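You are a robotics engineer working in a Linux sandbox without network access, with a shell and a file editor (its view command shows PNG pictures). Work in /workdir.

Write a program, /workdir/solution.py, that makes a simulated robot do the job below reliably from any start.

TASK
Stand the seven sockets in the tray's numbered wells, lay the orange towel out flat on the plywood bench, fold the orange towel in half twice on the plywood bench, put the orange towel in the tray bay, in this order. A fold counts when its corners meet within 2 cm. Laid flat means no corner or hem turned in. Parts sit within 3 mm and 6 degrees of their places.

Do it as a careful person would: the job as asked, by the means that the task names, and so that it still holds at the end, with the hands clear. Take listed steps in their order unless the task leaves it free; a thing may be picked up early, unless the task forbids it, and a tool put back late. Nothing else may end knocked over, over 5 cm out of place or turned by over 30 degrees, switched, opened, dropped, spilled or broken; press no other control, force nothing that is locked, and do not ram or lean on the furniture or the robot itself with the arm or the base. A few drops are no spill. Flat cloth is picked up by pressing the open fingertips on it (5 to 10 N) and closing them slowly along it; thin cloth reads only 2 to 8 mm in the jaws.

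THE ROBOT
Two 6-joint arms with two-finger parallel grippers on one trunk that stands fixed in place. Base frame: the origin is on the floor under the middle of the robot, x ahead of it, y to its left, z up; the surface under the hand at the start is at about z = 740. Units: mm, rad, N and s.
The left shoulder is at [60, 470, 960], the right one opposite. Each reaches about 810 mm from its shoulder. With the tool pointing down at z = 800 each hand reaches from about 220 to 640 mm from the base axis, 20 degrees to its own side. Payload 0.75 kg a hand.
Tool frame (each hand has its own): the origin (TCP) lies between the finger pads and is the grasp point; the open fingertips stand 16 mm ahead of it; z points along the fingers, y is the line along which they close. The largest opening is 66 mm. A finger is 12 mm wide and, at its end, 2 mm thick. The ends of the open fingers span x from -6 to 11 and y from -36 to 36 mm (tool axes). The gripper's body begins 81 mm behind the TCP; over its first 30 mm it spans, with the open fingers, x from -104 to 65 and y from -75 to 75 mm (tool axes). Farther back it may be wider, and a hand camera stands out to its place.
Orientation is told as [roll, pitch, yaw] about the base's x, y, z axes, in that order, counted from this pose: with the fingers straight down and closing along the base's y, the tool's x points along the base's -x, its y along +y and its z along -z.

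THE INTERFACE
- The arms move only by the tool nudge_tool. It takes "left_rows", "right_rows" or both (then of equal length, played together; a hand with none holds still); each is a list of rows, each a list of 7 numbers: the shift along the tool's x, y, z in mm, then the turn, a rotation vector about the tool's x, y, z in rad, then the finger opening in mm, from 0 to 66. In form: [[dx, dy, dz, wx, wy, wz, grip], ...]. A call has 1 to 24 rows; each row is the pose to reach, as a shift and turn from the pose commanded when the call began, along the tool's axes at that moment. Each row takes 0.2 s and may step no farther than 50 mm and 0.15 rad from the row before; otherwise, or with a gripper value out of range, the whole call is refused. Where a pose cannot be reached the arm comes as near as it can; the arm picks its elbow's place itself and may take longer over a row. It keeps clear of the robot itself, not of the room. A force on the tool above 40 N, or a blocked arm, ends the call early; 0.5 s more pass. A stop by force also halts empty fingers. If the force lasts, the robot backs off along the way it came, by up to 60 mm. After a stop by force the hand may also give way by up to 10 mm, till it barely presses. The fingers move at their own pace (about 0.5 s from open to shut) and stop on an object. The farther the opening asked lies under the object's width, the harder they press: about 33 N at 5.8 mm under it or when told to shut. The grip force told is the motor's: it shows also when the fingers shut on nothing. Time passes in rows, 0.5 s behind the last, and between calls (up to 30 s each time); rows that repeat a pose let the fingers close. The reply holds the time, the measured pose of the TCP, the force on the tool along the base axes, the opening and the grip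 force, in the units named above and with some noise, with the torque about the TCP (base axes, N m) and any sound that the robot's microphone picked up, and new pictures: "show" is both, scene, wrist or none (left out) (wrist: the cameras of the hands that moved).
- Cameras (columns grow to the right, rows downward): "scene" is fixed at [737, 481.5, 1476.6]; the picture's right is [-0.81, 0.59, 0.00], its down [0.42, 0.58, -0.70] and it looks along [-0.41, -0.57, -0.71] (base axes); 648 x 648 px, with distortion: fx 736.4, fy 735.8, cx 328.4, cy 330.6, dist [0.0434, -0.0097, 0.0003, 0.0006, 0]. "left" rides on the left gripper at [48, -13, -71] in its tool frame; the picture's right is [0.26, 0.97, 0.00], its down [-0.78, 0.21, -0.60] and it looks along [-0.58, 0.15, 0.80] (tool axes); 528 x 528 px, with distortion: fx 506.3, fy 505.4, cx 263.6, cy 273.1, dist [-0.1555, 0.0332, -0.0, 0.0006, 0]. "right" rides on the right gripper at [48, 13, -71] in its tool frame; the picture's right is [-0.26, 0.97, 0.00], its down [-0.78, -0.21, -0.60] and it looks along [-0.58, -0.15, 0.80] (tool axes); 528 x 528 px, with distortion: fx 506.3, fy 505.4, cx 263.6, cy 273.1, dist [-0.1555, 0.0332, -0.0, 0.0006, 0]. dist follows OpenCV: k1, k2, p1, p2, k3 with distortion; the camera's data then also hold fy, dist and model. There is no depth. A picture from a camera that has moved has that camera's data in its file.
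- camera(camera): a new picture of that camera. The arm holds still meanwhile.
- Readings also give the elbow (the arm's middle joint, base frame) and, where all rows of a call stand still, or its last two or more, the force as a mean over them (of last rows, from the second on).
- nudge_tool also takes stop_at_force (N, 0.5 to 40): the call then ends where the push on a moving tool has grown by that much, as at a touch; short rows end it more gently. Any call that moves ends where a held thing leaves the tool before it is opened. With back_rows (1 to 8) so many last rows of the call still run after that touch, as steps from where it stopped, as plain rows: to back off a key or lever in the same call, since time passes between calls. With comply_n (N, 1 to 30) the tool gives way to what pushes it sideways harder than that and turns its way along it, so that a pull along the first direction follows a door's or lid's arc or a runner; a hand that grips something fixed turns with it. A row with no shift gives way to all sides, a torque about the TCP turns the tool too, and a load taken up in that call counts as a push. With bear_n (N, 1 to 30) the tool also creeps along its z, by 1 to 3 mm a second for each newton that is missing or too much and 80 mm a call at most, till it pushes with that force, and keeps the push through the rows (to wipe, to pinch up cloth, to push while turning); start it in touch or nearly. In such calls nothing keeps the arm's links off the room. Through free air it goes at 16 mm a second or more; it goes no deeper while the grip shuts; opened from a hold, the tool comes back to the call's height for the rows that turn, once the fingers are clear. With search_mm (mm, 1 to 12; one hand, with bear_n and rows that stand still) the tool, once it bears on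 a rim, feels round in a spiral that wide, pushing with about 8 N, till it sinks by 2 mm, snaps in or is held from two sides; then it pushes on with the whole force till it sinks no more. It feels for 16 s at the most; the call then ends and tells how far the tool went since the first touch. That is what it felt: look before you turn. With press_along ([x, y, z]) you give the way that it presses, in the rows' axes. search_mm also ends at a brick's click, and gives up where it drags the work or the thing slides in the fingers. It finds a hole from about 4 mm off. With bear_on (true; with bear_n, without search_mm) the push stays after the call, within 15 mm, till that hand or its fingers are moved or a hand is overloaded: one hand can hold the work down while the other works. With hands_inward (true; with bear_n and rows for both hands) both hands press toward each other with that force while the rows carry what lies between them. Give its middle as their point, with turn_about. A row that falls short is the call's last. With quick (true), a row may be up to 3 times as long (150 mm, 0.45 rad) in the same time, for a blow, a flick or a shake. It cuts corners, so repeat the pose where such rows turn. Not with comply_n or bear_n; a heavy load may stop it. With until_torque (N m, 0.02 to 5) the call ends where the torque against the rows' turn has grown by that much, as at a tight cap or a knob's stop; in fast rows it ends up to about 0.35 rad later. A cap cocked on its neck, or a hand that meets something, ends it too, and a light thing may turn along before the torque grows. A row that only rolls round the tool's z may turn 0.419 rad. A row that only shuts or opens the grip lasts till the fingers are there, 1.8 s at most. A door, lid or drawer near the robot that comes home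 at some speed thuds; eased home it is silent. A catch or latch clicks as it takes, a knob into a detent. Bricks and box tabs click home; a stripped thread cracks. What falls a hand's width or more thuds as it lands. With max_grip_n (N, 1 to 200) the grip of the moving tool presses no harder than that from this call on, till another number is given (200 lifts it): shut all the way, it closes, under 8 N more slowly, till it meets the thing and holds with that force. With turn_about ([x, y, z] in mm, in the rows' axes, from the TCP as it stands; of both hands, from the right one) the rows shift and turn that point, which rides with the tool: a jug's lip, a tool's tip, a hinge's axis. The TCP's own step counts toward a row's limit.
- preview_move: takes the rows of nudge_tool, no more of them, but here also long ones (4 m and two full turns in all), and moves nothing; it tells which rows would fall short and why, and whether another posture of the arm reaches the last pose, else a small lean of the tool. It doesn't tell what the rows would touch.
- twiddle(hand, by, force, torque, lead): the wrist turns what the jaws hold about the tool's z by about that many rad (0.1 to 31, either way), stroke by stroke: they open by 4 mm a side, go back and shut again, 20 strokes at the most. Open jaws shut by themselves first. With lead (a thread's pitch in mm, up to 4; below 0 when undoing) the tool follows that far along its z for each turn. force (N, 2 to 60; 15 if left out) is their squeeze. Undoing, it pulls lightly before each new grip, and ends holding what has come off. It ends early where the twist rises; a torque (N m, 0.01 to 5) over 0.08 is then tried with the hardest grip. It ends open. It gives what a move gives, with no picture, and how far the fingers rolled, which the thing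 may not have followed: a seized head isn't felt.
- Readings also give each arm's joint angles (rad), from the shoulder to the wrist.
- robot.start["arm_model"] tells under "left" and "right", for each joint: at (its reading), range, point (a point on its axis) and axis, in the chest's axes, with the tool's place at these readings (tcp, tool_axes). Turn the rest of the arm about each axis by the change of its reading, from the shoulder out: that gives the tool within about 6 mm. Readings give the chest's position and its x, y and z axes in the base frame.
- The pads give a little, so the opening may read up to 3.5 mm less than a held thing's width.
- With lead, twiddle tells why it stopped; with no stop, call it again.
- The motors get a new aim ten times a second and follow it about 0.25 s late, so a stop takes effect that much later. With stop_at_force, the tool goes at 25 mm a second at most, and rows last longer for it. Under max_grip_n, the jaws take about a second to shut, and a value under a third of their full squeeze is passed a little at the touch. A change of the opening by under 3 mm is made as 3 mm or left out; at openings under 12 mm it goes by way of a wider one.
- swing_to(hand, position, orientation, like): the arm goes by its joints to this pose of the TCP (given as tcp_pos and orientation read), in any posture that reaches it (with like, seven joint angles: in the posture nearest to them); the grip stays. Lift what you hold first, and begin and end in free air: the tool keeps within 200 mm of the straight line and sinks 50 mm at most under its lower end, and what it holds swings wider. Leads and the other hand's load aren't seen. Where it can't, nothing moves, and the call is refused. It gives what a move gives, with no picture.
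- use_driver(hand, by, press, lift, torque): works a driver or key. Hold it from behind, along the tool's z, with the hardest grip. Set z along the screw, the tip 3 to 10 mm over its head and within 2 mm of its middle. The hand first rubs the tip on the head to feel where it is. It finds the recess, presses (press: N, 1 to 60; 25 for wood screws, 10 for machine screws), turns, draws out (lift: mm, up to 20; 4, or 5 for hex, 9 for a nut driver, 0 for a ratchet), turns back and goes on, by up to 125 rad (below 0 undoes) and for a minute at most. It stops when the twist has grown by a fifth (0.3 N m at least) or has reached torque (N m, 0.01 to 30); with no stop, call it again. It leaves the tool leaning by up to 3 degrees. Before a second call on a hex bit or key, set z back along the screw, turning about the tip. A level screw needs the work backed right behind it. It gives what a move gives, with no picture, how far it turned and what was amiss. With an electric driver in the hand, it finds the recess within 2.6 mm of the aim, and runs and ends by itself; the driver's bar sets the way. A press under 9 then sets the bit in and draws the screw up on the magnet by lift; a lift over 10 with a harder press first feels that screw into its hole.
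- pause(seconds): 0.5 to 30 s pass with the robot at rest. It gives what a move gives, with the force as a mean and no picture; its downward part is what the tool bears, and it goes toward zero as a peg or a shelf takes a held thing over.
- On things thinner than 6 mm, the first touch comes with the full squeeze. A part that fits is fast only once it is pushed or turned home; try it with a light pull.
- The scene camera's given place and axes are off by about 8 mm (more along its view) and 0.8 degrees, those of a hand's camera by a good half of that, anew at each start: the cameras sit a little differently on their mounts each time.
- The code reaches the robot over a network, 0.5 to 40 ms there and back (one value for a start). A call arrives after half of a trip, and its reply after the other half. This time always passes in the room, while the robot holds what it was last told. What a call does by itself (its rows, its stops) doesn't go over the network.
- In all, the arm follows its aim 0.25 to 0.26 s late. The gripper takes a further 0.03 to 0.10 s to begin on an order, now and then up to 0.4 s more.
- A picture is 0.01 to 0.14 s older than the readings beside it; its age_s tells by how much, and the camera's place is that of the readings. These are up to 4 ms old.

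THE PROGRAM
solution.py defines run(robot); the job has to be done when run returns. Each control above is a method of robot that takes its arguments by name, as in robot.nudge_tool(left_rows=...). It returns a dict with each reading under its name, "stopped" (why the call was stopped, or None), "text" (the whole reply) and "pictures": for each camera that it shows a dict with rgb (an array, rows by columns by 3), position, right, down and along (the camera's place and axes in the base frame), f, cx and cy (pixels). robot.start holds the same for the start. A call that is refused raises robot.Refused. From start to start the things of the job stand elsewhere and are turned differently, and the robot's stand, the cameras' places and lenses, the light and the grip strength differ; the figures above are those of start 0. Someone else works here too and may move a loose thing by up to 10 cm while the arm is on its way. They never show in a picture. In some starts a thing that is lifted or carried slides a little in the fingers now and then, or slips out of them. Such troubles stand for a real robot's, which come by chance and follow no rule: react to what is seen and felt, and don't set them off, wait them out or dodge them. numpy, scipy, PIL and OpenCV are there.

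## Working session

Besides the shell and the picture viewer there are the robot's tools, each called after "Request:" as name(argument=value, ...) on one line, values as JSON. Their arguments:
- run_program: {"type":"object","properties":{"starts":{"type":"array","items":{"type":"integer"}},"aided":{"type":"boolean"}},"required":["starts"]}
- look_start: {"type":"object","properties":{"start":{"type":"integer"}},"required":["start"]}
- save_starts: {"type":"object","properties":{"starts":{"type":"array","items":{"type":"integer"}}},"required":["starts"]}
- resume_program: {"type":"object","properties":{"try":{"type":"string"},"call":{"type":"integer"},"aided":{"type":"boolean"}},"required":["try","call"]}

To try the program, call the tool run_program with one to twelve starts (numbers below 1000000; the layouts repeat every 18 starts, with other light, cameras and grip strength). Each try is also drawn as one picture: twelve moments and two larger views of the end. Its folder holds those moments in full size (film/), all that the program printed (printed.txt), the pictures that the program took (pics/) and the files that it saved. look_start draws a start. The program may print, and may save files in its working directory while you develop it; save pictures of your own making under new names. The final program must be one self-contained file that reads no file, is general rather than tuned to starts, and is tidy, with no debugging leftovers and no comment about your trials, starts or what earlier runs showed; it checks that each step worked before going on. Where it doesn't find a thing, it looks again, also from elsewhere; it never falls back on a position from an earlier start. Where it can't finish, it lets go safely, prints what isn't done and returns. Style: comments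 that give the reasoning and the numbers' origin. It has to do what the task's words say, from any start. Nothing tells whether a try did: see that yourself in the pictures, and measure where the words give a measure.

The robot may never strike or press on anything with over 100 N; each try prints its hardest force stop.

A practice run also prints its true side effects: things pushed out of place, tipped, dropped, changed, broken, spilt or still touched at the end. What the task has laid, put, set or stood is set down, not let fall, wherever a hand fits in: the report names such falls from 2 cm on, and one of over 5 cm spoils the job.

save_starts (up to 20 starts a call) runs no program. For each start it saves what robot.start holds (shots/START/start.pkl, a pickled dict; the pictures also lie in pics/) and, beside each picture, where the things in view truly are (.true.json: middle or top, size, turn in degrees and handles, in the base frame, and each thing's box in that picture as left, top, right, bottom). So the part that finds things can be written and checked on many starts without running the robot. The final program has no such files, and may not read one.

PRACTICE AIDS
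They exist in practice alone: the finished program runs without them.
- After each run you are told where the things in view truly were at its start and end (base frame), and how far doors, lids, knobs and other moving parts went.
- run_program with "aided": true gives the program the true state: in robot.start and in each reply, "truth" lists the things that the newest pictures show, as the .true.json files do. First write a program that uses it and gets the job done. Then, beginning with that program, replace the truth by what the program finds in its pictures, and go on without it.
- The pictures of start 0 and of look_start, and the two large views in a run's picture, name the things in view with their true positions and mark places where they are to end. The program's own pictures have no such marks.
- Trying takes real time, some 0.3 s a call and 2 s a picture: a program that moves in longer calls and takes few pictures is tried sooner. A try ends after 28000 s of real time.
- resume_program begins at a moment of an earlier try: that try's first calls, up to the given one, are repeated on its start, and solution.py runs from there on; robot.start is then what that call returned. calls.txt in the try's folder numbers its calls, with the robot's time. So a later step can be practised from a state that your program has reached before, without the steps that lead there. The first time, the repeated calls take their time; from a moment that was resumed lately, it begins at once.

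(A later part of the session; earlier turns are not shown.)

```bash
cd /workdir; for r in runs/036_*; do echo $r; grep -h "STAGE\|SCAN\|PAIR\|STUCK\|CHECKP\|fits" $r/log.txt | cut -c1-150 | grep -v STAGE; done | head -150
```

```text
runs/036_start11
[227 297s] CHECKPOINT sockets 227
[231 301s] SCAN area 0.28 open 0.26 top 801.00 [[558.0, -230.0, 743.0], [620.0, -132.0, 743.0], [370.0, -193.0, 744.0], [563.0, -326.0, 743.0]] [116. 
[231 301s] fits 217.00 145.00 [-118.6   66.3   14.3   43. ] 40.76 1.11
[245 334s] SCAN area 0.39 open 0.39 top 790.00 [[680.0, -355.0, 743.0], [551.0, -253.0, 742.0], [362.0, -19.0, 753.0], [412.0, -207.0, 743.0]] [164.5 
[245 334s] PAIR 0.16 [362.5 -19.4 740. ] [ 677.8 -355.1  740. ]
[271 401s] SCAN area 0.61 open 0.61 top 761.00 [[338.0, -568.0, 743.0], [583.0, -409.0, 743.0], [342.0, -46.0, 759.0], [550.0, -221.0, 746.0]] [292.4 
[271 401s] PAIR 0.56 [336.  -41.3 740. ] [ 577.8 -410.4  740. ]
[297 461s] SCAN area 0.99 open 0.98 top 749.00 [[572.0, -504.0, 743.0], [282.0, -480.0, 731.0], [311.0, -54.0, 744.0], [598.0, -68.0, 746.0]] [291.4 4
[297 461s] fits 434.00 290.00 [-14.1  -3.9   2.5  -5. ] 14.15 1.00
[305 469s] SCAN area 0.99 open 0.98 top 749.00 [[572.0, -504.0, 743.0], [282.0, -480.0, 731.0], [311.0, -54.0, 744.0], [598.0, -68.0, 746.0]] [291.4 4
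[305 469s] fits 434.00 290.00 [-15.3  -2.    3.5  -4.1] 12.48 0.99
[313 477s] SCAN area 0.99 open 0.98 top 749.00 [[572.0, -504.0, 743.0], [282.0, -480.0, 731.0], [311.0, -54.0, 744.0], [598.0, -68.0, 746.0]] [291.4 4
[313 477s] fits 434.00 290.00 [-11.5   1.    2.5  -4.4] 13.18 0.99
[321 485s] SCAN area 0.99 open 0.98 top 749.00 [[572.0, -504.0, 743.0], [282.0, -480.0, 731.0], [311.0, -54.0, 744.0], [598.0, -68.0, 746.0]] [291.4 4
[321 485s] fits 434.00 290.00 [-11.5   1.4   2.   -4.2] 13.24 0.99
[336 525s] SCAN area 0.29 open 0.29 top 808.00 [[542.0, -202.0, 743.0], [527.0, -174.0, 743.0], [403.0, -58.0, 743.0], [485.0, -152.0, 750.0]] [ 31.8 
[336 525s] fits 217.00 145.00 [ 82.  -82.7  60.5  -4.4] 32.88 1.17
[336 525s] PAIR 0.10 [364.2 -54.8 740. ] [ 598.5 -286.2  740. ]
[362 597s] SCAN area 0.64 open 0.63 top 765.00 [[371.0, -557.0, 743.0], [609.0, -381.0, 743.0], [326.0, -63.0, 743.0], [488.0, -222.0, 751.0]] [296.2 
[362 597s] PAIR 0.42 [325.  -62.4 740. ] [ 603.6 -383.2  740. ]
[386 665s] SCAN area 0.97 open 0.96 top 758.00 [[568.0, -467.0, 743.0], [283.0, -481.0, 733.0], [289.0, -61.0, 747.0], [570.0, -58.0, 743.0]] [285.4 4
[386 665s] fits 434.00 290.00 [-19.8  -2.8 -14.3 -10.6] 19.44 0.97
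[401 703s] SCAN area 0.51 open 0.51 top 775.00 [[560.0, -230.0, 743.0], [588.0, -470.0, 746.0], [480.0, -122.0, 743.0], [324.0, -34.0, 743.0]] [241.4 
[401 703s] fits 434.00 145.00 [  19.9 -109.2   52.5  -10. ] 57.55 1.03
[401 703s] PAIR 0.18 [323.7 -33.4 740. ] [ 585.5 -470.9  740. ]
[419 753s] STUCK the towel is not laid flat
runs/036_start13
[224 325s] STUCK sockets not in their wells: [15]
[225 328s] CHECKPOINT sockets 225
[231 335s] SCAN area 0.26 open 0.26 top 804.00 [[573.0, -292.0, 743.0], [629.0, -193.0, 743.0], [389.0, -262.0, 744.0], [555.0, -393.0, 743.0]] [114.2
[231 335s] fits 217.00 145.00 [-12.7 -44.3  -7.   42.3] 42.78 1.06
[248 376s] SCAN area 0.41 open 0.42 top 773.00 [[651.0, -436.0, 743.0], [523.0, -301.0, 744.0], [315.0, -63.0, 757.0], [446.0, -249.0, 743.0]] [186.1 
[248 376s] fits 434.00 145.00 [ 66.2   9.1 -90.8 -53. ] 31.49 0.81
[248 376s] PAIR 0.18 [315.8 -62.7 740. ] [ 648.9 -439.   740. ]
[274 435s] SCAN area 0.46 open 0.47 top 771.00 [[308.0, -602.0, 754.0], [543.0, -435.0, 752.0], [302.0, -87.0, 757.0], [494.0, -270.0, 744.0]] [288.5 
[274 435s] fits 434.00 145.00 [  86.2  142.4   -5.8 -141.6] 43.12 0.93
[274 435s] PAIR 0.62 [299.7 -83.3 740. ] [ 540.9 -437.8  740. ]
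[301 492s] SCAN area 0.99 open 0.97 top 754.00 [[575.0, -502.0, 743.0], [284.0, -520.0, 750.0], [246.0, -103.0, 747.0], [528.0, -70.0, 753.0]] [291.5 
[301 492s] fits 434.00 290.00 [-13.4   2.5   2.2  -2.1] 16.00 0.99
[309 500s] SCAN area 0.99 open 0.97 top 754.00 [[575.0, -502.0, 743.0], [284.0, -520.0, 750.0], [246.0, -103.0, 747.0], [528.0, -70.0, 753.0]] [291.5 
[309 500s] fits 434.00 290.00 [-13.4   0.9   2.7  -6.7] 17.55 0.99
[317 508s] SCAN area 0.99 open 0.97 top 754.00 [[575.0, -502.0, 743.0], [284.0, -520.0, 750.0], [246.0, -103.0, 747.0], [528.0, -70.0, 753.0]] [291.5 
[317 508s] fits 434.00 290.00 [-14.2   2.7   1.8  -6.1] 17.77 0.99
[325 516s] SCAN area 0.99 open 0.97 top 754.00 [[575.0, -502.0, 743.0], [284.0, -520.0, 750.0], [246.0, -103.0, 747.0], [528.0, -70.0, 753.0]] [291.5 
[325 516s] fits 434.00 290.00 [-13.5   1.    4.4  -6.8] 18.05 0.99
[339 551s] SCAN area 0.24 open 0.24 top 809.00 [[474.0, -146.0, 743.0], [406.0, -312.0, 743.0], [464.0, -177.0, 743.0], [434.0, -248.0, 769.0]] [178.8
[339 551s] fits 217.00 145.00 [-30.8 -10.3 -51.1  18.5] 24.48 0.97
[353 593s] SCAN area 0.42 open 0.43 top 769.00 [[304.0, -71.0, 755.0], [427.0, -211.0, 743.0], [514.0, -522.0, 743.0], [477.0, -300.0, 743.0]] [186.1 
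[353 593s] fits 434.00 145.00 [  13.1 -127.7   69.2  -41.4] 56.86 0.84
[353 593s] PAIR 0.17 [300.3 -64.8 740. ] [ 513.5 -523.7  740. ]
[378 662s] SCAN area 0.59 open 0.59 top 763.00 [[302.0, -94.0, 749.0], [537.0, -262.0, 746.0], [291.0, -621.0, 753.0], [526.0, -466.0, 743.0]] [288.7 
[378 662s] fits 434.00 145.00 [  92.6  137.3 -226.7  143.9] 49.19 1.19
[378 662s] PAIR 0.71 [299. -95. 740.] [ 524.7 -465.8  740. ]
[404 725s] SCAN area 0.44 open 0.45 top 771.00 [[309.0, -95.0, 743.0], [421.0, -348.0, 765.0], [569.0, -526.0, 750.0], [288.0, -521.0, 758.0]] [276.8 
[404 725s] fits 434.00 145.00 [  -4.4  138.7   69.3 -133.7] 20.53 0.87
[404 725s] PAIR 0.57 [307.  -96.5 740. ] [ 283.6 -527.9  740. ]
[422 766s] STUCK the towel is not laid flat
runs/036_start14
[362 634s] STUCK sockets not in their wells: [11, 22]
[363 640s] CHECKPOINT sockets 363
[369 646s] SCAN area 0.27 open 0.27 top 800.00 [[598.0, -186.0, 743.0], [660.0, -88.0, 743.0], [407.0, -158.0, 744.0], [590.0, -285.0, 743.0]] [116.  
[369 646s] fits 217.00 145.00 [-20.7 -32.8   3.1  42. ] 36.93 1.07
[384 683s] SCAN area 0.49 open 0.49 top 783.00 [[697.0, -360.0, 751.0], [476.0, -212.0, 743.0], [353.0, 13.0, 764.0], [407.0, -141.0, 743.0]] [266.4 2
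[384 683s] fits 434.00 145.00 [ 75.8 -10.5 -58.7 -57.5] 38.45 0.97
[384 683s] PAIR 0.18 [349.8  17.1 740. ] [ 694.1 -361.1  740. ]
[411 744s] SCAN area 0.58 open 0.59 top 765.00 [[341.0, -514.0, 746.0], [577.0, -355.0, 748.0], [352.0, 4.0, 747.0], [593.0, -158.0, 743.0]] [284.3 42
[411 744s] fits 434.00 145.00 [  81.6  135.9 -234.1  142.1] 45.09 1.17
[411 744s] PAIR 0.75 [350.3   3.9 740. ] [ 571.2 -354.8  740. ]
[437 806s] SCAN area 0.96 open 0.95 top 752.00 [[576.0, -464.0, 743.0], [293.0, -442.0, 742.0], [320.0, -44.0, 743.0], [615.0, -29.0, 744.0]] [284.  3
[437 806s] fits 434.00 290.00 [-37.6  -8.4  -2.    4.4] 16.54 0.96
[437 806s] PAIR 0.17 [317.9 -43.  740. ] [ 570.6 -461.   740. ]
[463 870s] SCAN area 0.59 open 0.60 top 761.00 [[349.0, -521.0, 745.0], [554.0, -361.0, 757.0], [330.0, 6.0, 748.0], [574.0, -148.0, 747.0]] [259.9 43
[463 870s] fits 434.00 145.00 [  88.2  121.2 -217.   141.3] 45.67 1.17
[463 870s] PAIR 0.53 [329.6   7.9 740. ] [ 552.4 -362.3  740. ]
[487 928s] SCAN area 0.40 open 0.41 top 767.00 [[576.0, -453.0, 753.0], [365.0, -439.0, 752.0], [347.0, -12.0, 743.0], [481.0, -254.0, 757.0]] [211.6 
[487 928s] fits 434.00 145.00 [  62.7 -110.2  -37.5   81.8] 17.31 0.80
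[487 928s] PAIR 0.43 [342.4 -13.1 740. ] [ 356.6 -442.5  740. ]
[513 991s] SCAN area 0.40 open 0.42 top 775.00 [[560.0, -451.0, 750.0], [363.0, -410.0, 748.0], [345.0, 2.0, 743.0], [500.0, -226.0, 746.0]] [201.6 41
[513 991s] PAIR 0.35 [345.1   4.2 740. ] [ 325.  -409.6  740. ]
[539 1058s] SCAN area 0.39 open 0.41 top 770.00 [[558.0, -453.0, 748.0], [358.0, -441.0, 752.0], [360.0, -16.0, 743.0], [478.0, -242.0, 747.0]] [200.5
[539 1058s] PAIR 0.41 [358.1 -14.5 740. ] [ 319.9 -436.2  740. ]
[567 1121s] SCAN area 0.42 open 0.44 top 773.00 [[572.0, -460.0, 746.0], [377.0, -433.0, 750.0], [370.0, -10.0, 758.0], [461.0, -246.0, 760.0]] [197.2
[567 1121s] fits 434.00 145.00 [ 54.6 -95.4 -38.6  94.1] 22.82 0.85
[567 1121s] PAIR 0.33 [369.9  -7.7 740. ] [ 333.5 -434.1  740. ]
[593 1182s] SCAN area 0.56 open 0.56 top 768.00 [[577.0, -464.0, 750.0], [303.0, -423.0, 751.0], [349.0, -4.0, 757.0], [403.0, -251.0, 756.0]] [277.4 
[593 1182s] fits 434.00 145.00 [  -9.8  133.4   74.4 -136.7] 36.83 1.11
[593 1182s] PAIR 0.33 [348.9  -0.7 740. ] [ 297.6 -421.4  740. ]
[623 1245s] SCAN area 0.94 open 0.93 top 767.00 [[634.0, -423.0, 743.0], [340.0, -428.0, 743.0], [331.0, -6.0, 761.0], [592.0, 11.0, 748.0]] [294.  42
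[623 1245s] fits 434.00 290.00 [-10.8   3.1  -1.4 -28.8] 29.24 0.94
[623 1245s] PAIR 0.37 [330.2  -2.8 740. ] [ 334.1 -426.7  740. ]
[643 1298s] STUCK the towel is not laid flat
runs/036_start3
[205 255s] CHECKPOINT sockets 205
[211 261s] SCAN area 0.28 open 0.28 top 801.00 [[544.0, -243.0, 743.0], [607.0, -150.0, 743.0], [356.0, -155.0, 743.0], [492.0, -350.0, 749.0]] [111.5
[211 261s] fits 217.00 145.00 [  18.6   45.6 -115.7   72.2] 17.61 1.11
[225 295s] SCAN area 0.42 open 0.42 top 777.00 [[584.0, -444.0, 747.0], [437.0, -242.0, 742.0], [307.0, -20.0, 753.0], [421.0, -138.0, 743.0]] [249.3 
[225 295s] fits 434.00 145.00 [  71.2 -125.    28.2  -96.8] 72.31 0.84
[225 295s] PAIR 0.18 [307.1 -18.7 740. ] [ 580.9 -445.   740. ]
[249 347s] SCAN area 0.60 open 0.59 top 766.00 [[317.0, -566.0, 758.0], [547.0, -399.0, 752.0], [304.0, -39.0, 757.0], [527.0, -193.0, 743.0]] [284.5 
[249 347s] PAIR 0.51 [296.7 -32.2 740. ] [ 543.2 -397.9  740. ]
[275 406s] SCAN area 0.99 open 0.97 top 750.00 [[583.0, -495.0, 743.0], [293.0, -492.0, 745.0], [285.0, -73.0, 750.0], [577.0, -58.0, 743.0]] [290.  4
[275 406s] fits 434.00 290.00 [-10.6  -1.8   2.6   3.3] 12.94 0.99
[318 488s] SCAN area 0.51 open 0.51 top 761.00 [[312.0, -476.0, 747.0], [309.0, -460.0, 751.0], [299.0, -58.0, 757.0], [331.0, -38.0, 743.0]] [ 16.8 4
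[318 488s] fits 434.00 145.00 [-14.2  -3.5   5.9  16.5] 19.24 1.03
[331 524s] SCAN area 0.29 open 0.28 top 796.00 [[351.0, -151.0, 743.0], [322.0, -194.0, 743.0], [328.0, -119.0, 743.0], [364.0, -149.0, 744.0]] [51.9 
[331 524s] fits 217.00 145.00 [-10.9  10.6   2.5   9.3] 34.08 1.14
[345 561s] SCAN area 0.35 open 0.35 top 782.00 [[538.0, -338.0, 749.0], [383.0, -232.0, 754.0], [345.0, -150.0, 743.0], [514.0, -193.0, 743.0]] [187.8
[345 561s] PAIR 0.62 [292.5 -32.2 740. ] [ 536.4 -336.5  740. ]
[375 629s] SCAN area 0.66 open 0.65 top 767.00 [[291.0, -477.0, 746.0], [422.0, -274.0, 743.0], [380.0, -105.0, 743.0], [589.0, -167.0, 743.0]] [241.3
[375 629s] PAIR 0.55 [271.8 -54.5 740. ] [ 287.8 -474.6  740. ]
[403 697s] SCAN area 0.62 open 0.61 top 768.00 [[301.0, -477.0, 745.0], [469.0, -270.0, 743.0], [398.0, -84.0, 743.0], [596.0, -169.0, 743.0]] [266.5 
[403 697s] PAIR 0.45 [280. -58. 740.] [ 297.7 -476.3  740. ]
[430 757s] SCAN area 0.61 open 0.60 top 767.00 [[295.0, -484.0, 752.0], [473.0, -265.0, 743.0], [389.0, -68.0, 743.0], [590.0, -172.0, 743.0]] [282.2 
[430 757s] PAIR 0.36 [276.9 -62.5 740. ] [ 291.9 -483.3  740. ]
[457 820s] SCAN area 0.59 open 0.58 top 769.00 [[297.0, -479.0, 751.0], [480.0, -264.0, 743.0], [406.0, -63.0, 743.0], [589.0, -179.0, 743.0]] [282.3 
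[457 820s] fits 434.00 145.00 [-269.1  265.3  -17.9   67.3] 12.70 1.18
[457 820s] PAIR 0.29 [285.4 -57.8 740. ] [ 291.4 -476.   740. ]
[477 869s] STUCK the towel is not laid flat
runs/036_start4
[208 257s] CHECKPOINT sockets 208
[214 264s] SCAN area 0.26 open 0.25 top 810.00 [[574.0, -141.0, 743.0], [617.0, -28.0, 743.0], [381.0, -116.0, 744.0], [556.0, -242.0, 743.0]] [120.9 
[214 264s] fits 217.00 145.00 [-112.4   68.5   -2.5   36.7] 30.84 1.05
[229 309s] SCAN area 0.41 open 0.41 top 767.00 [[587.0, -354.0, 747.0], [572.0, -239.0, 744.0], [301.0, 57.0, 752.0], [366.0, -222.0, 743.0]] [116.  4
[229 309s] fits 434.00 145.00 [ -29.4 -137.2   67.2  -13.6] 70.07 0.83
[229 309s] PAIR 0.16 [303.1  55.9 740. ] [ 585.4 -357.   740. ]
[254 384s] SCAN area 0.48 open 0.48 top 771.00 [[287.0, -478.0, 747.0], [518.0, -304.0, 751.0], [292.0, 44.0, 752.0], [383.0, -211.0, 743.0]] [289.2 4
[254 384s] fits 434.00 145.00 [  91.5  139.8  -17.3 -137.5] 9.94 0.96
[254 384s] PAIR 0.63 [290.6  50.1 740. ] [ 515.4 -305.2  740. ]
[281 461s] SCAN area 0.95 open 0.93 top 773.00 [[536.0, -399.0, 743.0], [247.0, -379.0, 743.0], [240.0, 2.0, 743.0], [532.0, 36.0, 743.0]] [289.7 381.
[281 461s] fits 434.00 290.00 [-52.4  -1.2  -1.5   3.3] 25.00 0.95
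[281 461s] PAIR 0.40 [530.4  35.  740. ] [ 532.6 -398.6  740. ]
[309 545s] SCAN area 0.81 open 0.79 top 773.00 [[324.0, -382.0, 747.0], [492.0, -408.0, 753.0], [537.0, 24.0, 743.0], [332.0, 33.0, 749.0]] [170.1 434
[309 545s] fits 434.00 290.00 [-37.9 -68.4  -1.9 -47.4] 23.11 0.81
[309 545s] PAIR 0.33 [293.5  35.3 740. ] [ 312.7 -382.   740. ]
[336 617s] SCAN area 0.75 open 0.74 top 782.00 [[318.0, -393.0, 769.0], [457.0, -416.0, 754.0], [519.0, 14.0, 743.0], [313.0, 31.0, 748.0]] [141.7 434
[336 617s] PAIR 0.27 [281.7  43.  740. ] [ 276.8 -383.3  740. ]
[363 694s] SCAN area 0.73 open 0.71 top 781.00 [[327.0, -389.0, 774.0], [457.0, -402.0, 757.0], [509.0, 25.0, 743.0], [305.0, 26.0, 748.0]] [131.7 430
[363 694s] PAIR 0.41 [507.7  23.1 740. ] [ 455.2 -401.8  740. ]
[390 760s] SCAN area 0.99 open 0.97 top 749.00 [[530.0, -394.0, 743.0], [242.0, -383.0, 741.0], [251.0, 43.0, 749.0], [539.0, 41.0, 744.0]] [288.2 426
[390 760s] fits 434.00 290.00 [-9.9 -2.8 -2.3 -0.1] 16.92 0.99
[396 768s] SCAN area 0.99 open 0.97 top 749.00 [[530.0, -394.0, 743.0], [242.0, -383.0, 741.0], [251.0, 43.0, 749.0], [539.0, 41.0, 744.0]] [288.2 426
[396 768s] fits 434.00 290.00 [-9.9 -2.7 -1.5 -2.1] 17.43 0.99
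[402 775s] SCAN area 0.99 open 0.97 top 749.00 [[530.0, -394.0, 743.0], [242.0, -383.0, 741.0], [251.0, 43.0, 749.0], [539.0, 41.0, 744.0]] [288.2 426
[402 775s] fits 434.00 290.00 [-10.1  -2.6  -1.5  -1.2] 16.85 0.99
[408 782s] SCAN area 0.99 open 0.97 top 749.00 [[530.0, -394.0, 743.0], [242.0, -383.0, 741.0], [251.0, 43.0, 749.0], [539.0, 41.0, 744.0]] [288.2 426
[408 782s] fits 434.00 290.00 [-9.7 -2.6 -1.7 -2. ] 16.95 0.99
[418 818s] STUCK the towel is not laid flat
runs/036_start5
[208 262s] CHECKPOINT sockets 208
```

```bash
cd /workdir; for r in runs/036_start{5,6,7}; do echo $r; grep -h "STAGE\|SCAN\|PAIR\|STUCK\|CHECKP\|fits\|TOWEL [ors]" $r/log.txt | cut -c1-190 | grep -v STAGE; done | head -110
```

```text
runs/036_start5
[208 262s] CHECKPOINT sockets 208
[214 268s] SCAN area 0.25 open 0.26 top 812.00 [[568.0, -196.0, 743.0], [587.0, -83.0, 743.0], [381.0, -232.0, 744.0], [588.0, -305.0, 743.0]] [114.6 254.  219.2 111. ]
[214 268s] fits 217.00 145.00 [ 10.2  73.5 -31.8 -52.9] 35.45 1.02
[229 304s] SCAN area 0.34 open 0.35 top 788.00 [[573.0, -401.0, 743.0], [548.0, -192.0, 745.0], [315.0, 15.0, 746.0], [407.0, -246.0, 756.0]] [210.6 311.1 276.7 226.8]
[229 304s] PAIR 0.16 [335.3  17.7 740. ] [ 572.7 -399.1  740. ]
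[254 374s] SCAN area 0.43 open 0.43 top 775.00 [[303.0, -497.0, 757.0], [518.0, -309.0, 747.0], [287.0, 10.0, 744.0], [371.0, -242.0, 743.0]] [285.7 394.2 265.3 265. ]
[254 374s] fits 434.00 145.00 [  83.   141.7  -38.2 -139.6] 20.04 0.86
[254 374s] PAIR 0.61 [295.   19.3 740. ] [ 517.  -308.8  740. ]
[280 430s] SCAN area 0.97 open 0.96 top 763.00 [[564.0, -402.0, 743.0], [273.0, -437.0, 748.0], [225.0, -26.0, 703.0], [485.0, 19.0, 763.0]] [292.4 416.6 270.8 428.2]
[280 430s] fits 434.00 290.00 [-23.3   2.6  -5.7 -39.2] 18.42 0.97
[297 467s] SCAN area 0.45 open 0.46 top 768.00 [[301.0, 9.0, 754.0], [562.0, -118.0, 743.0], [533.0, -434.0, 743.0], [418.0, -251.0, 745.0]] [290.5 318.1 216.7 285.2]
[297 467s] fits 434.00 145.00 [  67.9  -59.3   45.3 -145. ] 66.68 0.91
[297 467s] PAIR 0.18 [297.6  11.6 740. ] [ 532.6 -433.2  740. ]
[322 521s] SCAN area 0.53 open 0.53 top 777.00 [[301.0, 3.0, 747.0], [485.0, -214.0, 750.0], [289.0, -504.0, 753.0], [543.0, -359.0, 743.0]] [284.4 349.8 292.8 434.9]
[322 521s] fits 434.00 145.00 [  73.4  148.9   -2.  -138.4] 28.77 1.06
[322 521s] PAIR 0.78 [300.1   5.  740. ] [ 540.9 -357.8  740. ]
[347 590s] SCAN area 0.73 open 0.74 top 782.00 [[209.0, -88.0, 685.0], [384.0, -30.0, 743.0], [539.0, -422.0, 744.0], [288.0, -427.0, 780.0]] [192.7 422.6 253.6 361.3]
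[347 590s] PAIR 0.69 [382.  -29.8 740. ] [ 538.1 -422.2  740. ]
[375 670s] SCAN area 0.90 open 0.88 top 771.00 [[552.0, -36.0, 744.0], [264.0, -19.0, 756.0], [325.0, -431.0, 751.0], [493.0, -468.0, 743.0]] [289.6 417.  172.  436.7]
[375 670s] fits 434.00 290.00 [-33.9 -64.4  -0.8   1.7] 17.27 0.90
[375 670s] PAIR 0.76 [259.7 -17.9 740. ] [ 271.4 -417.   740. ]
[402 741s] SCAN area 0.99 open 0.97 top 764.00 [[570.0, -53.0, 744.0], [277.0, -26.0, 749.0], [230.0, -447.0, 744.0], [516.0, -481.0, 762.0]] [295.1 423.3 288.5 432.5]
[402 741s] fits 434.00 290.00 [-10.1   2.9  -1.3   5.8] 13.52 0.99
[410 757s] SCAN area 0.99 open 0.97 top 764.00 [[570.0, -53.0, 744.0], [277.0, -26.0, 749.0], [230.0, -447.0, 744.0], [516.0, -481.0, 762.0]] [295.1 423.3 288.5 432.5]
[410 757s] fits 434.00 290.00 [-10.6   0.1  -2.3   8.5] 13.90 1.00
[416 764s] SCAN area 1.00 open 0.97 top 764.00 [[570.0, -53.0, 744.0], [277.0, -26.0, 749.0], [230.0, -447.0, 744.0], [516.0, -481.0, 762.0]] [295.1 423.3 288.5 432.5]
[416 764s] fits 434.00 290.00 [-8.2 -2.8 -0.1  6.7] 13.15 1.00
[416 764s] STUCK the towel is not folded
runs/036_start6
[198 230s] CHECKPOINT sockets 198
[204 237s] SCAN area 0.26 open 0.26 top 805.00 [[584.0, -119.0, 743.0], [611.0, -9.0, 743.0], [392.0, -132.0, 744.0], [591.0, -236.0, 743.0]] [113.  250.9 224.1 117.3]
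[204 237s] fits 217.00 145.00 [-115.8   63.     2.9   53.6] 27.89 1.03
[223 291s] SCAN area 0.45 open 0.47 top 772.00 [[639.0, -293.0, 743.0], [450.0, -135.0, 743.0], [311.0, 90.0, 746.0], [364.0, -68.0, 743.0]] [246.  264.4 166.4 355.1]
[223 291s] fits 434.00 145.00 [  51.5   53.7  -46.9 -108. ] 40.20 0.90
[223 291s] PAIR 0.17 [319.   87.5 740. ] [ 645.1 -291.7  740. ]
[251 376s] SCAN area 0.59 open 0.60 top 761.00 [[253.0, -465.0, 748.0], [499.0, -310.0, 748.0], [280.0, 62.0, 755.0], [493.0, -124.0, 745.0]] [290.7 431.7 282.5 416.6]
[251 376s] fits 434.00 145.00 [  97.6  142.2 -243.7  138. ] 46.83 1.18
[251 376s] PAIR 0.72 [282.7  61.5 740. ] [ 503.8 -314.5  740. ]
[278 440s] SCAN area 0.99 open 0.97 top 753.00 [[514.0, -411.0, 743.0], [231.0, -381.0, 741.0], [264.0, 35.0, 744.0], [559.0, 24.0, 745.0]] [284.2 417.9 296.1 436.8]
[278 440s] fits 434.00 290.00 [-17.9  -5.3   5.5   4.5] 12.61 0.99
[278 440s] PAIR 0.51 [270.8  34.  740. ] [ 241.5 -381.1  740. ]
[306 502s] SCAN area 0.99 open 0.96 top 752.00 [[551.0, -394.0, 743.0], [265.0, -378.0, 743.0], [278.0, 42.0, 752.0], [569.0, 42.0, 745.0]] [286.3 420.2 291.1 437.2]
[306 502s] fits 434.00 290.00 [-10.9  -1.3   6.3   1.3] 18.18 0.99
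[306 502s] PAIR 0.50 [281.8  44.  740. ] [ 275.2 -379.8  740. ]
[333 564s] SCAN area 0.98 open 0.96 top 754.00 [[552.0, -393.0, 743.0], [267.0, -375.0, 743.0], [282.0, 45.0, 754.0], [572.0, 43.0, 745.0]] [285.4 420.2 290.1 437.2]
[333 564s] fits 434.00 290.00 [-8.7 -2.   6.2 -1.2] 17.47 0.98
[364 618s] TOWEL over [[59, 462, 6], [65, 456, 22], [66, 29, 31], [63, 28, 3]] open 0.50 top 776.00 tips [[78, 43, 15], [83, 446, 15]] [3.4, 3.2]
[377 642s] SCAN area 0.49 open 0.51 top 759.00 [[303.0, -381.0, 744.0], [285.0, -365.0, 743.0], [308.0, 55.0, 753.0], [312.0, 56.0, 743.0]] [ 24.1 420.5  10.8 437. ]
[377 642s] fits 434.00 145.00 [-10.    1.3   7.2  -4.6] 12.18 0.99
[388 668s] TOWEL over [[86, 43, 24], [69, 21, 38], [56, 32, 11], [59, 31, 3]] open 0.25 top 791.00 tips [[79, -319, 272], [120, 49, 19]] [65.7, 4.9]
[393 674s] SCAN area 0.23 open 0.27 top 789.00 [[340.0, 45.0, 759.0], [317.0, 67.0, 757.0], [306.0, 48.0, 751.0], [310.0, 48.0, 743.0]] [31.2 22.8  8.9 34.1]
[393 674s] fits 217.00 145.00 [ 13.3   4.7   8.4 -46. ] 13.58 0.94
[408 713s] SCAN area 0.28 open 0.28 top 803.00 [[338.0, 40.0, 743.0], [514.0, -111.0, 754.0], [441.0, -58.0, 743.0], [512.0, -77.0, 743.0]] [232.4  90.3  73.2 210.2]
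[408 713s] fits 217.00 145.00 [ 74.2 -91.5  57.2  -8.1] 45.66 1.12
[422 757s] SCAN area 0.46 open 0.46 top 783.00 [[295.0, 78.0, 746.0], [413.0, -126.0, 743.0], [584.0, -346.0, 749.0], [445.0, -158.0, 743.0]] [235.5 278.4 233.5 279.6]
[422 757s] fits 434.00 145.00 [  80.  -140.7   41.2  -52.6] 61.78 0.93
[422 757s] PAIR 0.18 [301.4  79.3 740. ] [ 593.6 -345.   740. ]
[449 820s] SCAN area 0.58 open 0.59 top 764.00 [[300.0, 67.0, 744.0], [532.0, -96.0, 743.0], [285.0, -451.0, 743.0], [520.0, -293.0, 743.0]] [283.5 432.1 283.2 422. ]
[449 820s] fits 434.00 145.00 [  85.   136.7 -232.8  137.6] 48.24 1.16
[449 820s] PAIR 0.72 [306.5  66.4 740. ] [ 527.9 -294.   740. ]
[469 874s] STUCK the towel is not laid flat
runs/036_start7
[262 360s] CHECKPOINT sockets 262
[268 367s] SCAN area 0.26 open 0.27 top 803.00 [[547.0, -318.0, 743.0], [583.0, -207.0, 743.0], [347.0, -309.0, 743.0], [522.0, -435.0, 743.0]] [117.  258.  215.6 119.6]
[268 367s] fits 217.00 145.00 [  8.3  72.  -17.  -47.7] 27.39 1.04
[287 414s] SCAN area 0.45 open 0.47 top 773.00 [[638.0, -514.0, 751.0], [466.0, -418.0, 743.0], [294.0, -134.0, 759.0], [515.0, -311.0, 748.0]] [197.1 331.9 282.6 237.4]
[287 414s] fits 434.00 145.00 [  52.2 -142.    77.4  -96.9] 75.39 0.91
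[287 414s] PAIR 0.18 [ 294.  -134.1  740. ] [ 635.7 -516.   740. ]
[313 483s] SCAN area 0.61 open 0.61 top 759.00 [[290.0, -670.0, 744.0], [519.0, -500.0, 747.0], [291.0, -143.0, 743.0], [536.0, -307.0, 744.0]] [285.2 423.1 294.  438.5]
[313 483s] PAIR 0.70 [ 289.6 -146.   740. ] [ 517.  -501.8  740. ]
[340 546s] SCAN area 0.99 open 0.97 top 759.00 [[544.0, -578.0, 743.0], [262.0, -582.0, 747.0], [242.0, -157.0, 735.0], [525.0, -144.0, 744.0]] [282.1 425.6 283.4 434.4]
[340 546s] fits 434.00 290.00 [ -9.9 -10.7   1.1  -5.6] 15.85 0.99
[346 552s] SCAN area 0.99 open 0.97 top 759.00 [[544.0, -578.0, 743.0], [262.0, -582.0, 747.0], [242.0, -157.0, 735.0], [525.0, -144.0, 744.0]] [282.1 425.6 283.4 434.4]
[346 552s] fits 434.00 290.00 [-12.7 -11.6   1.6  -6.9] 17.27 0.99
[352 558s] SCAN area 0.99 open 0.97 top 759.00 [[544.0, -578.0, 743.0], [262.0, -582.0, 747.0], [242.0, -157.0, 735.0], [525.0, -144.0, 744.0]] [282.1 425.6 283.4 434.4]
[352 558s] fits 434.00 290.00 [-12.  -10.4   0.9  -7.6] 16.54 0.99
[358 564s] SCAN area 0.99 open 0.97 top 759.00 [[544.0, -578.0, 743.0], [262.0, -582.0, 747.0], [242.0, -157.0, 735.0], [525.0, -144.0, 744.0]] [282.1 425.6 283.4 434.4]
[358 564s] fits 434.00 290.00 [ -7.8 -10.6   0.5 -11.4] 16.53 0.99
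[373 590s] SCAN area 0.99 open 0.97 top 758.00 [[544.0, -578.0, 743.0], [262.0, -582.0, 747.0], [242.0, -157.0, 735.0], [525.0, -144.0, 744.0]] [282.1 425.6 283.4 434.4]
[373 590s] fits 434.00 290.00 [-11.   -8.4  -0.8 -14.2] 17.81 0.99
[383 602s] SCAN area 0.99 open 0.97 top 758.00 [[544.0, -578.0, 743.0], [262.0, -582.0, 747.0], [242.0, -157.0, 735.0], [525.0, -144.0, 744.0]] [282.1 425.6 283.4 434.4]
[383 602s] fits 434.00 290.00 [-12.8  -8.9  -1.2 -14.3] 17.82 0.99
[393 613s] SCAN area 0.99 open 0.97 top 758.00 [[544.0, -578.0, 743.0], [262.0, -582.0, 747.0], [242.0, -157.0, 735.0], [525.0, -144.0, 744.0]] [282.1 425.6 283.4 434.4]
[393 613s] fits 434.00 290.00 [-12.6  -8.8  -0.6 -13.4] 17.80 0.99
[403 625s] SCAN area 0.99 open 0.97 top 758.00 [[544.0, -578.0, 743.0], [262.0, -582.0, 747.0], [242.0, -157.0, 735.0], [525.0, -144.0, 744.0]] [282.1 425.6 283.4 434.4]
[403 625s] fits 434.00 290.00 [-12.7  -9.5  -0.3 -14.1] 18.05 0.99
[414 653s] STUCK the towel is not laid flat
```

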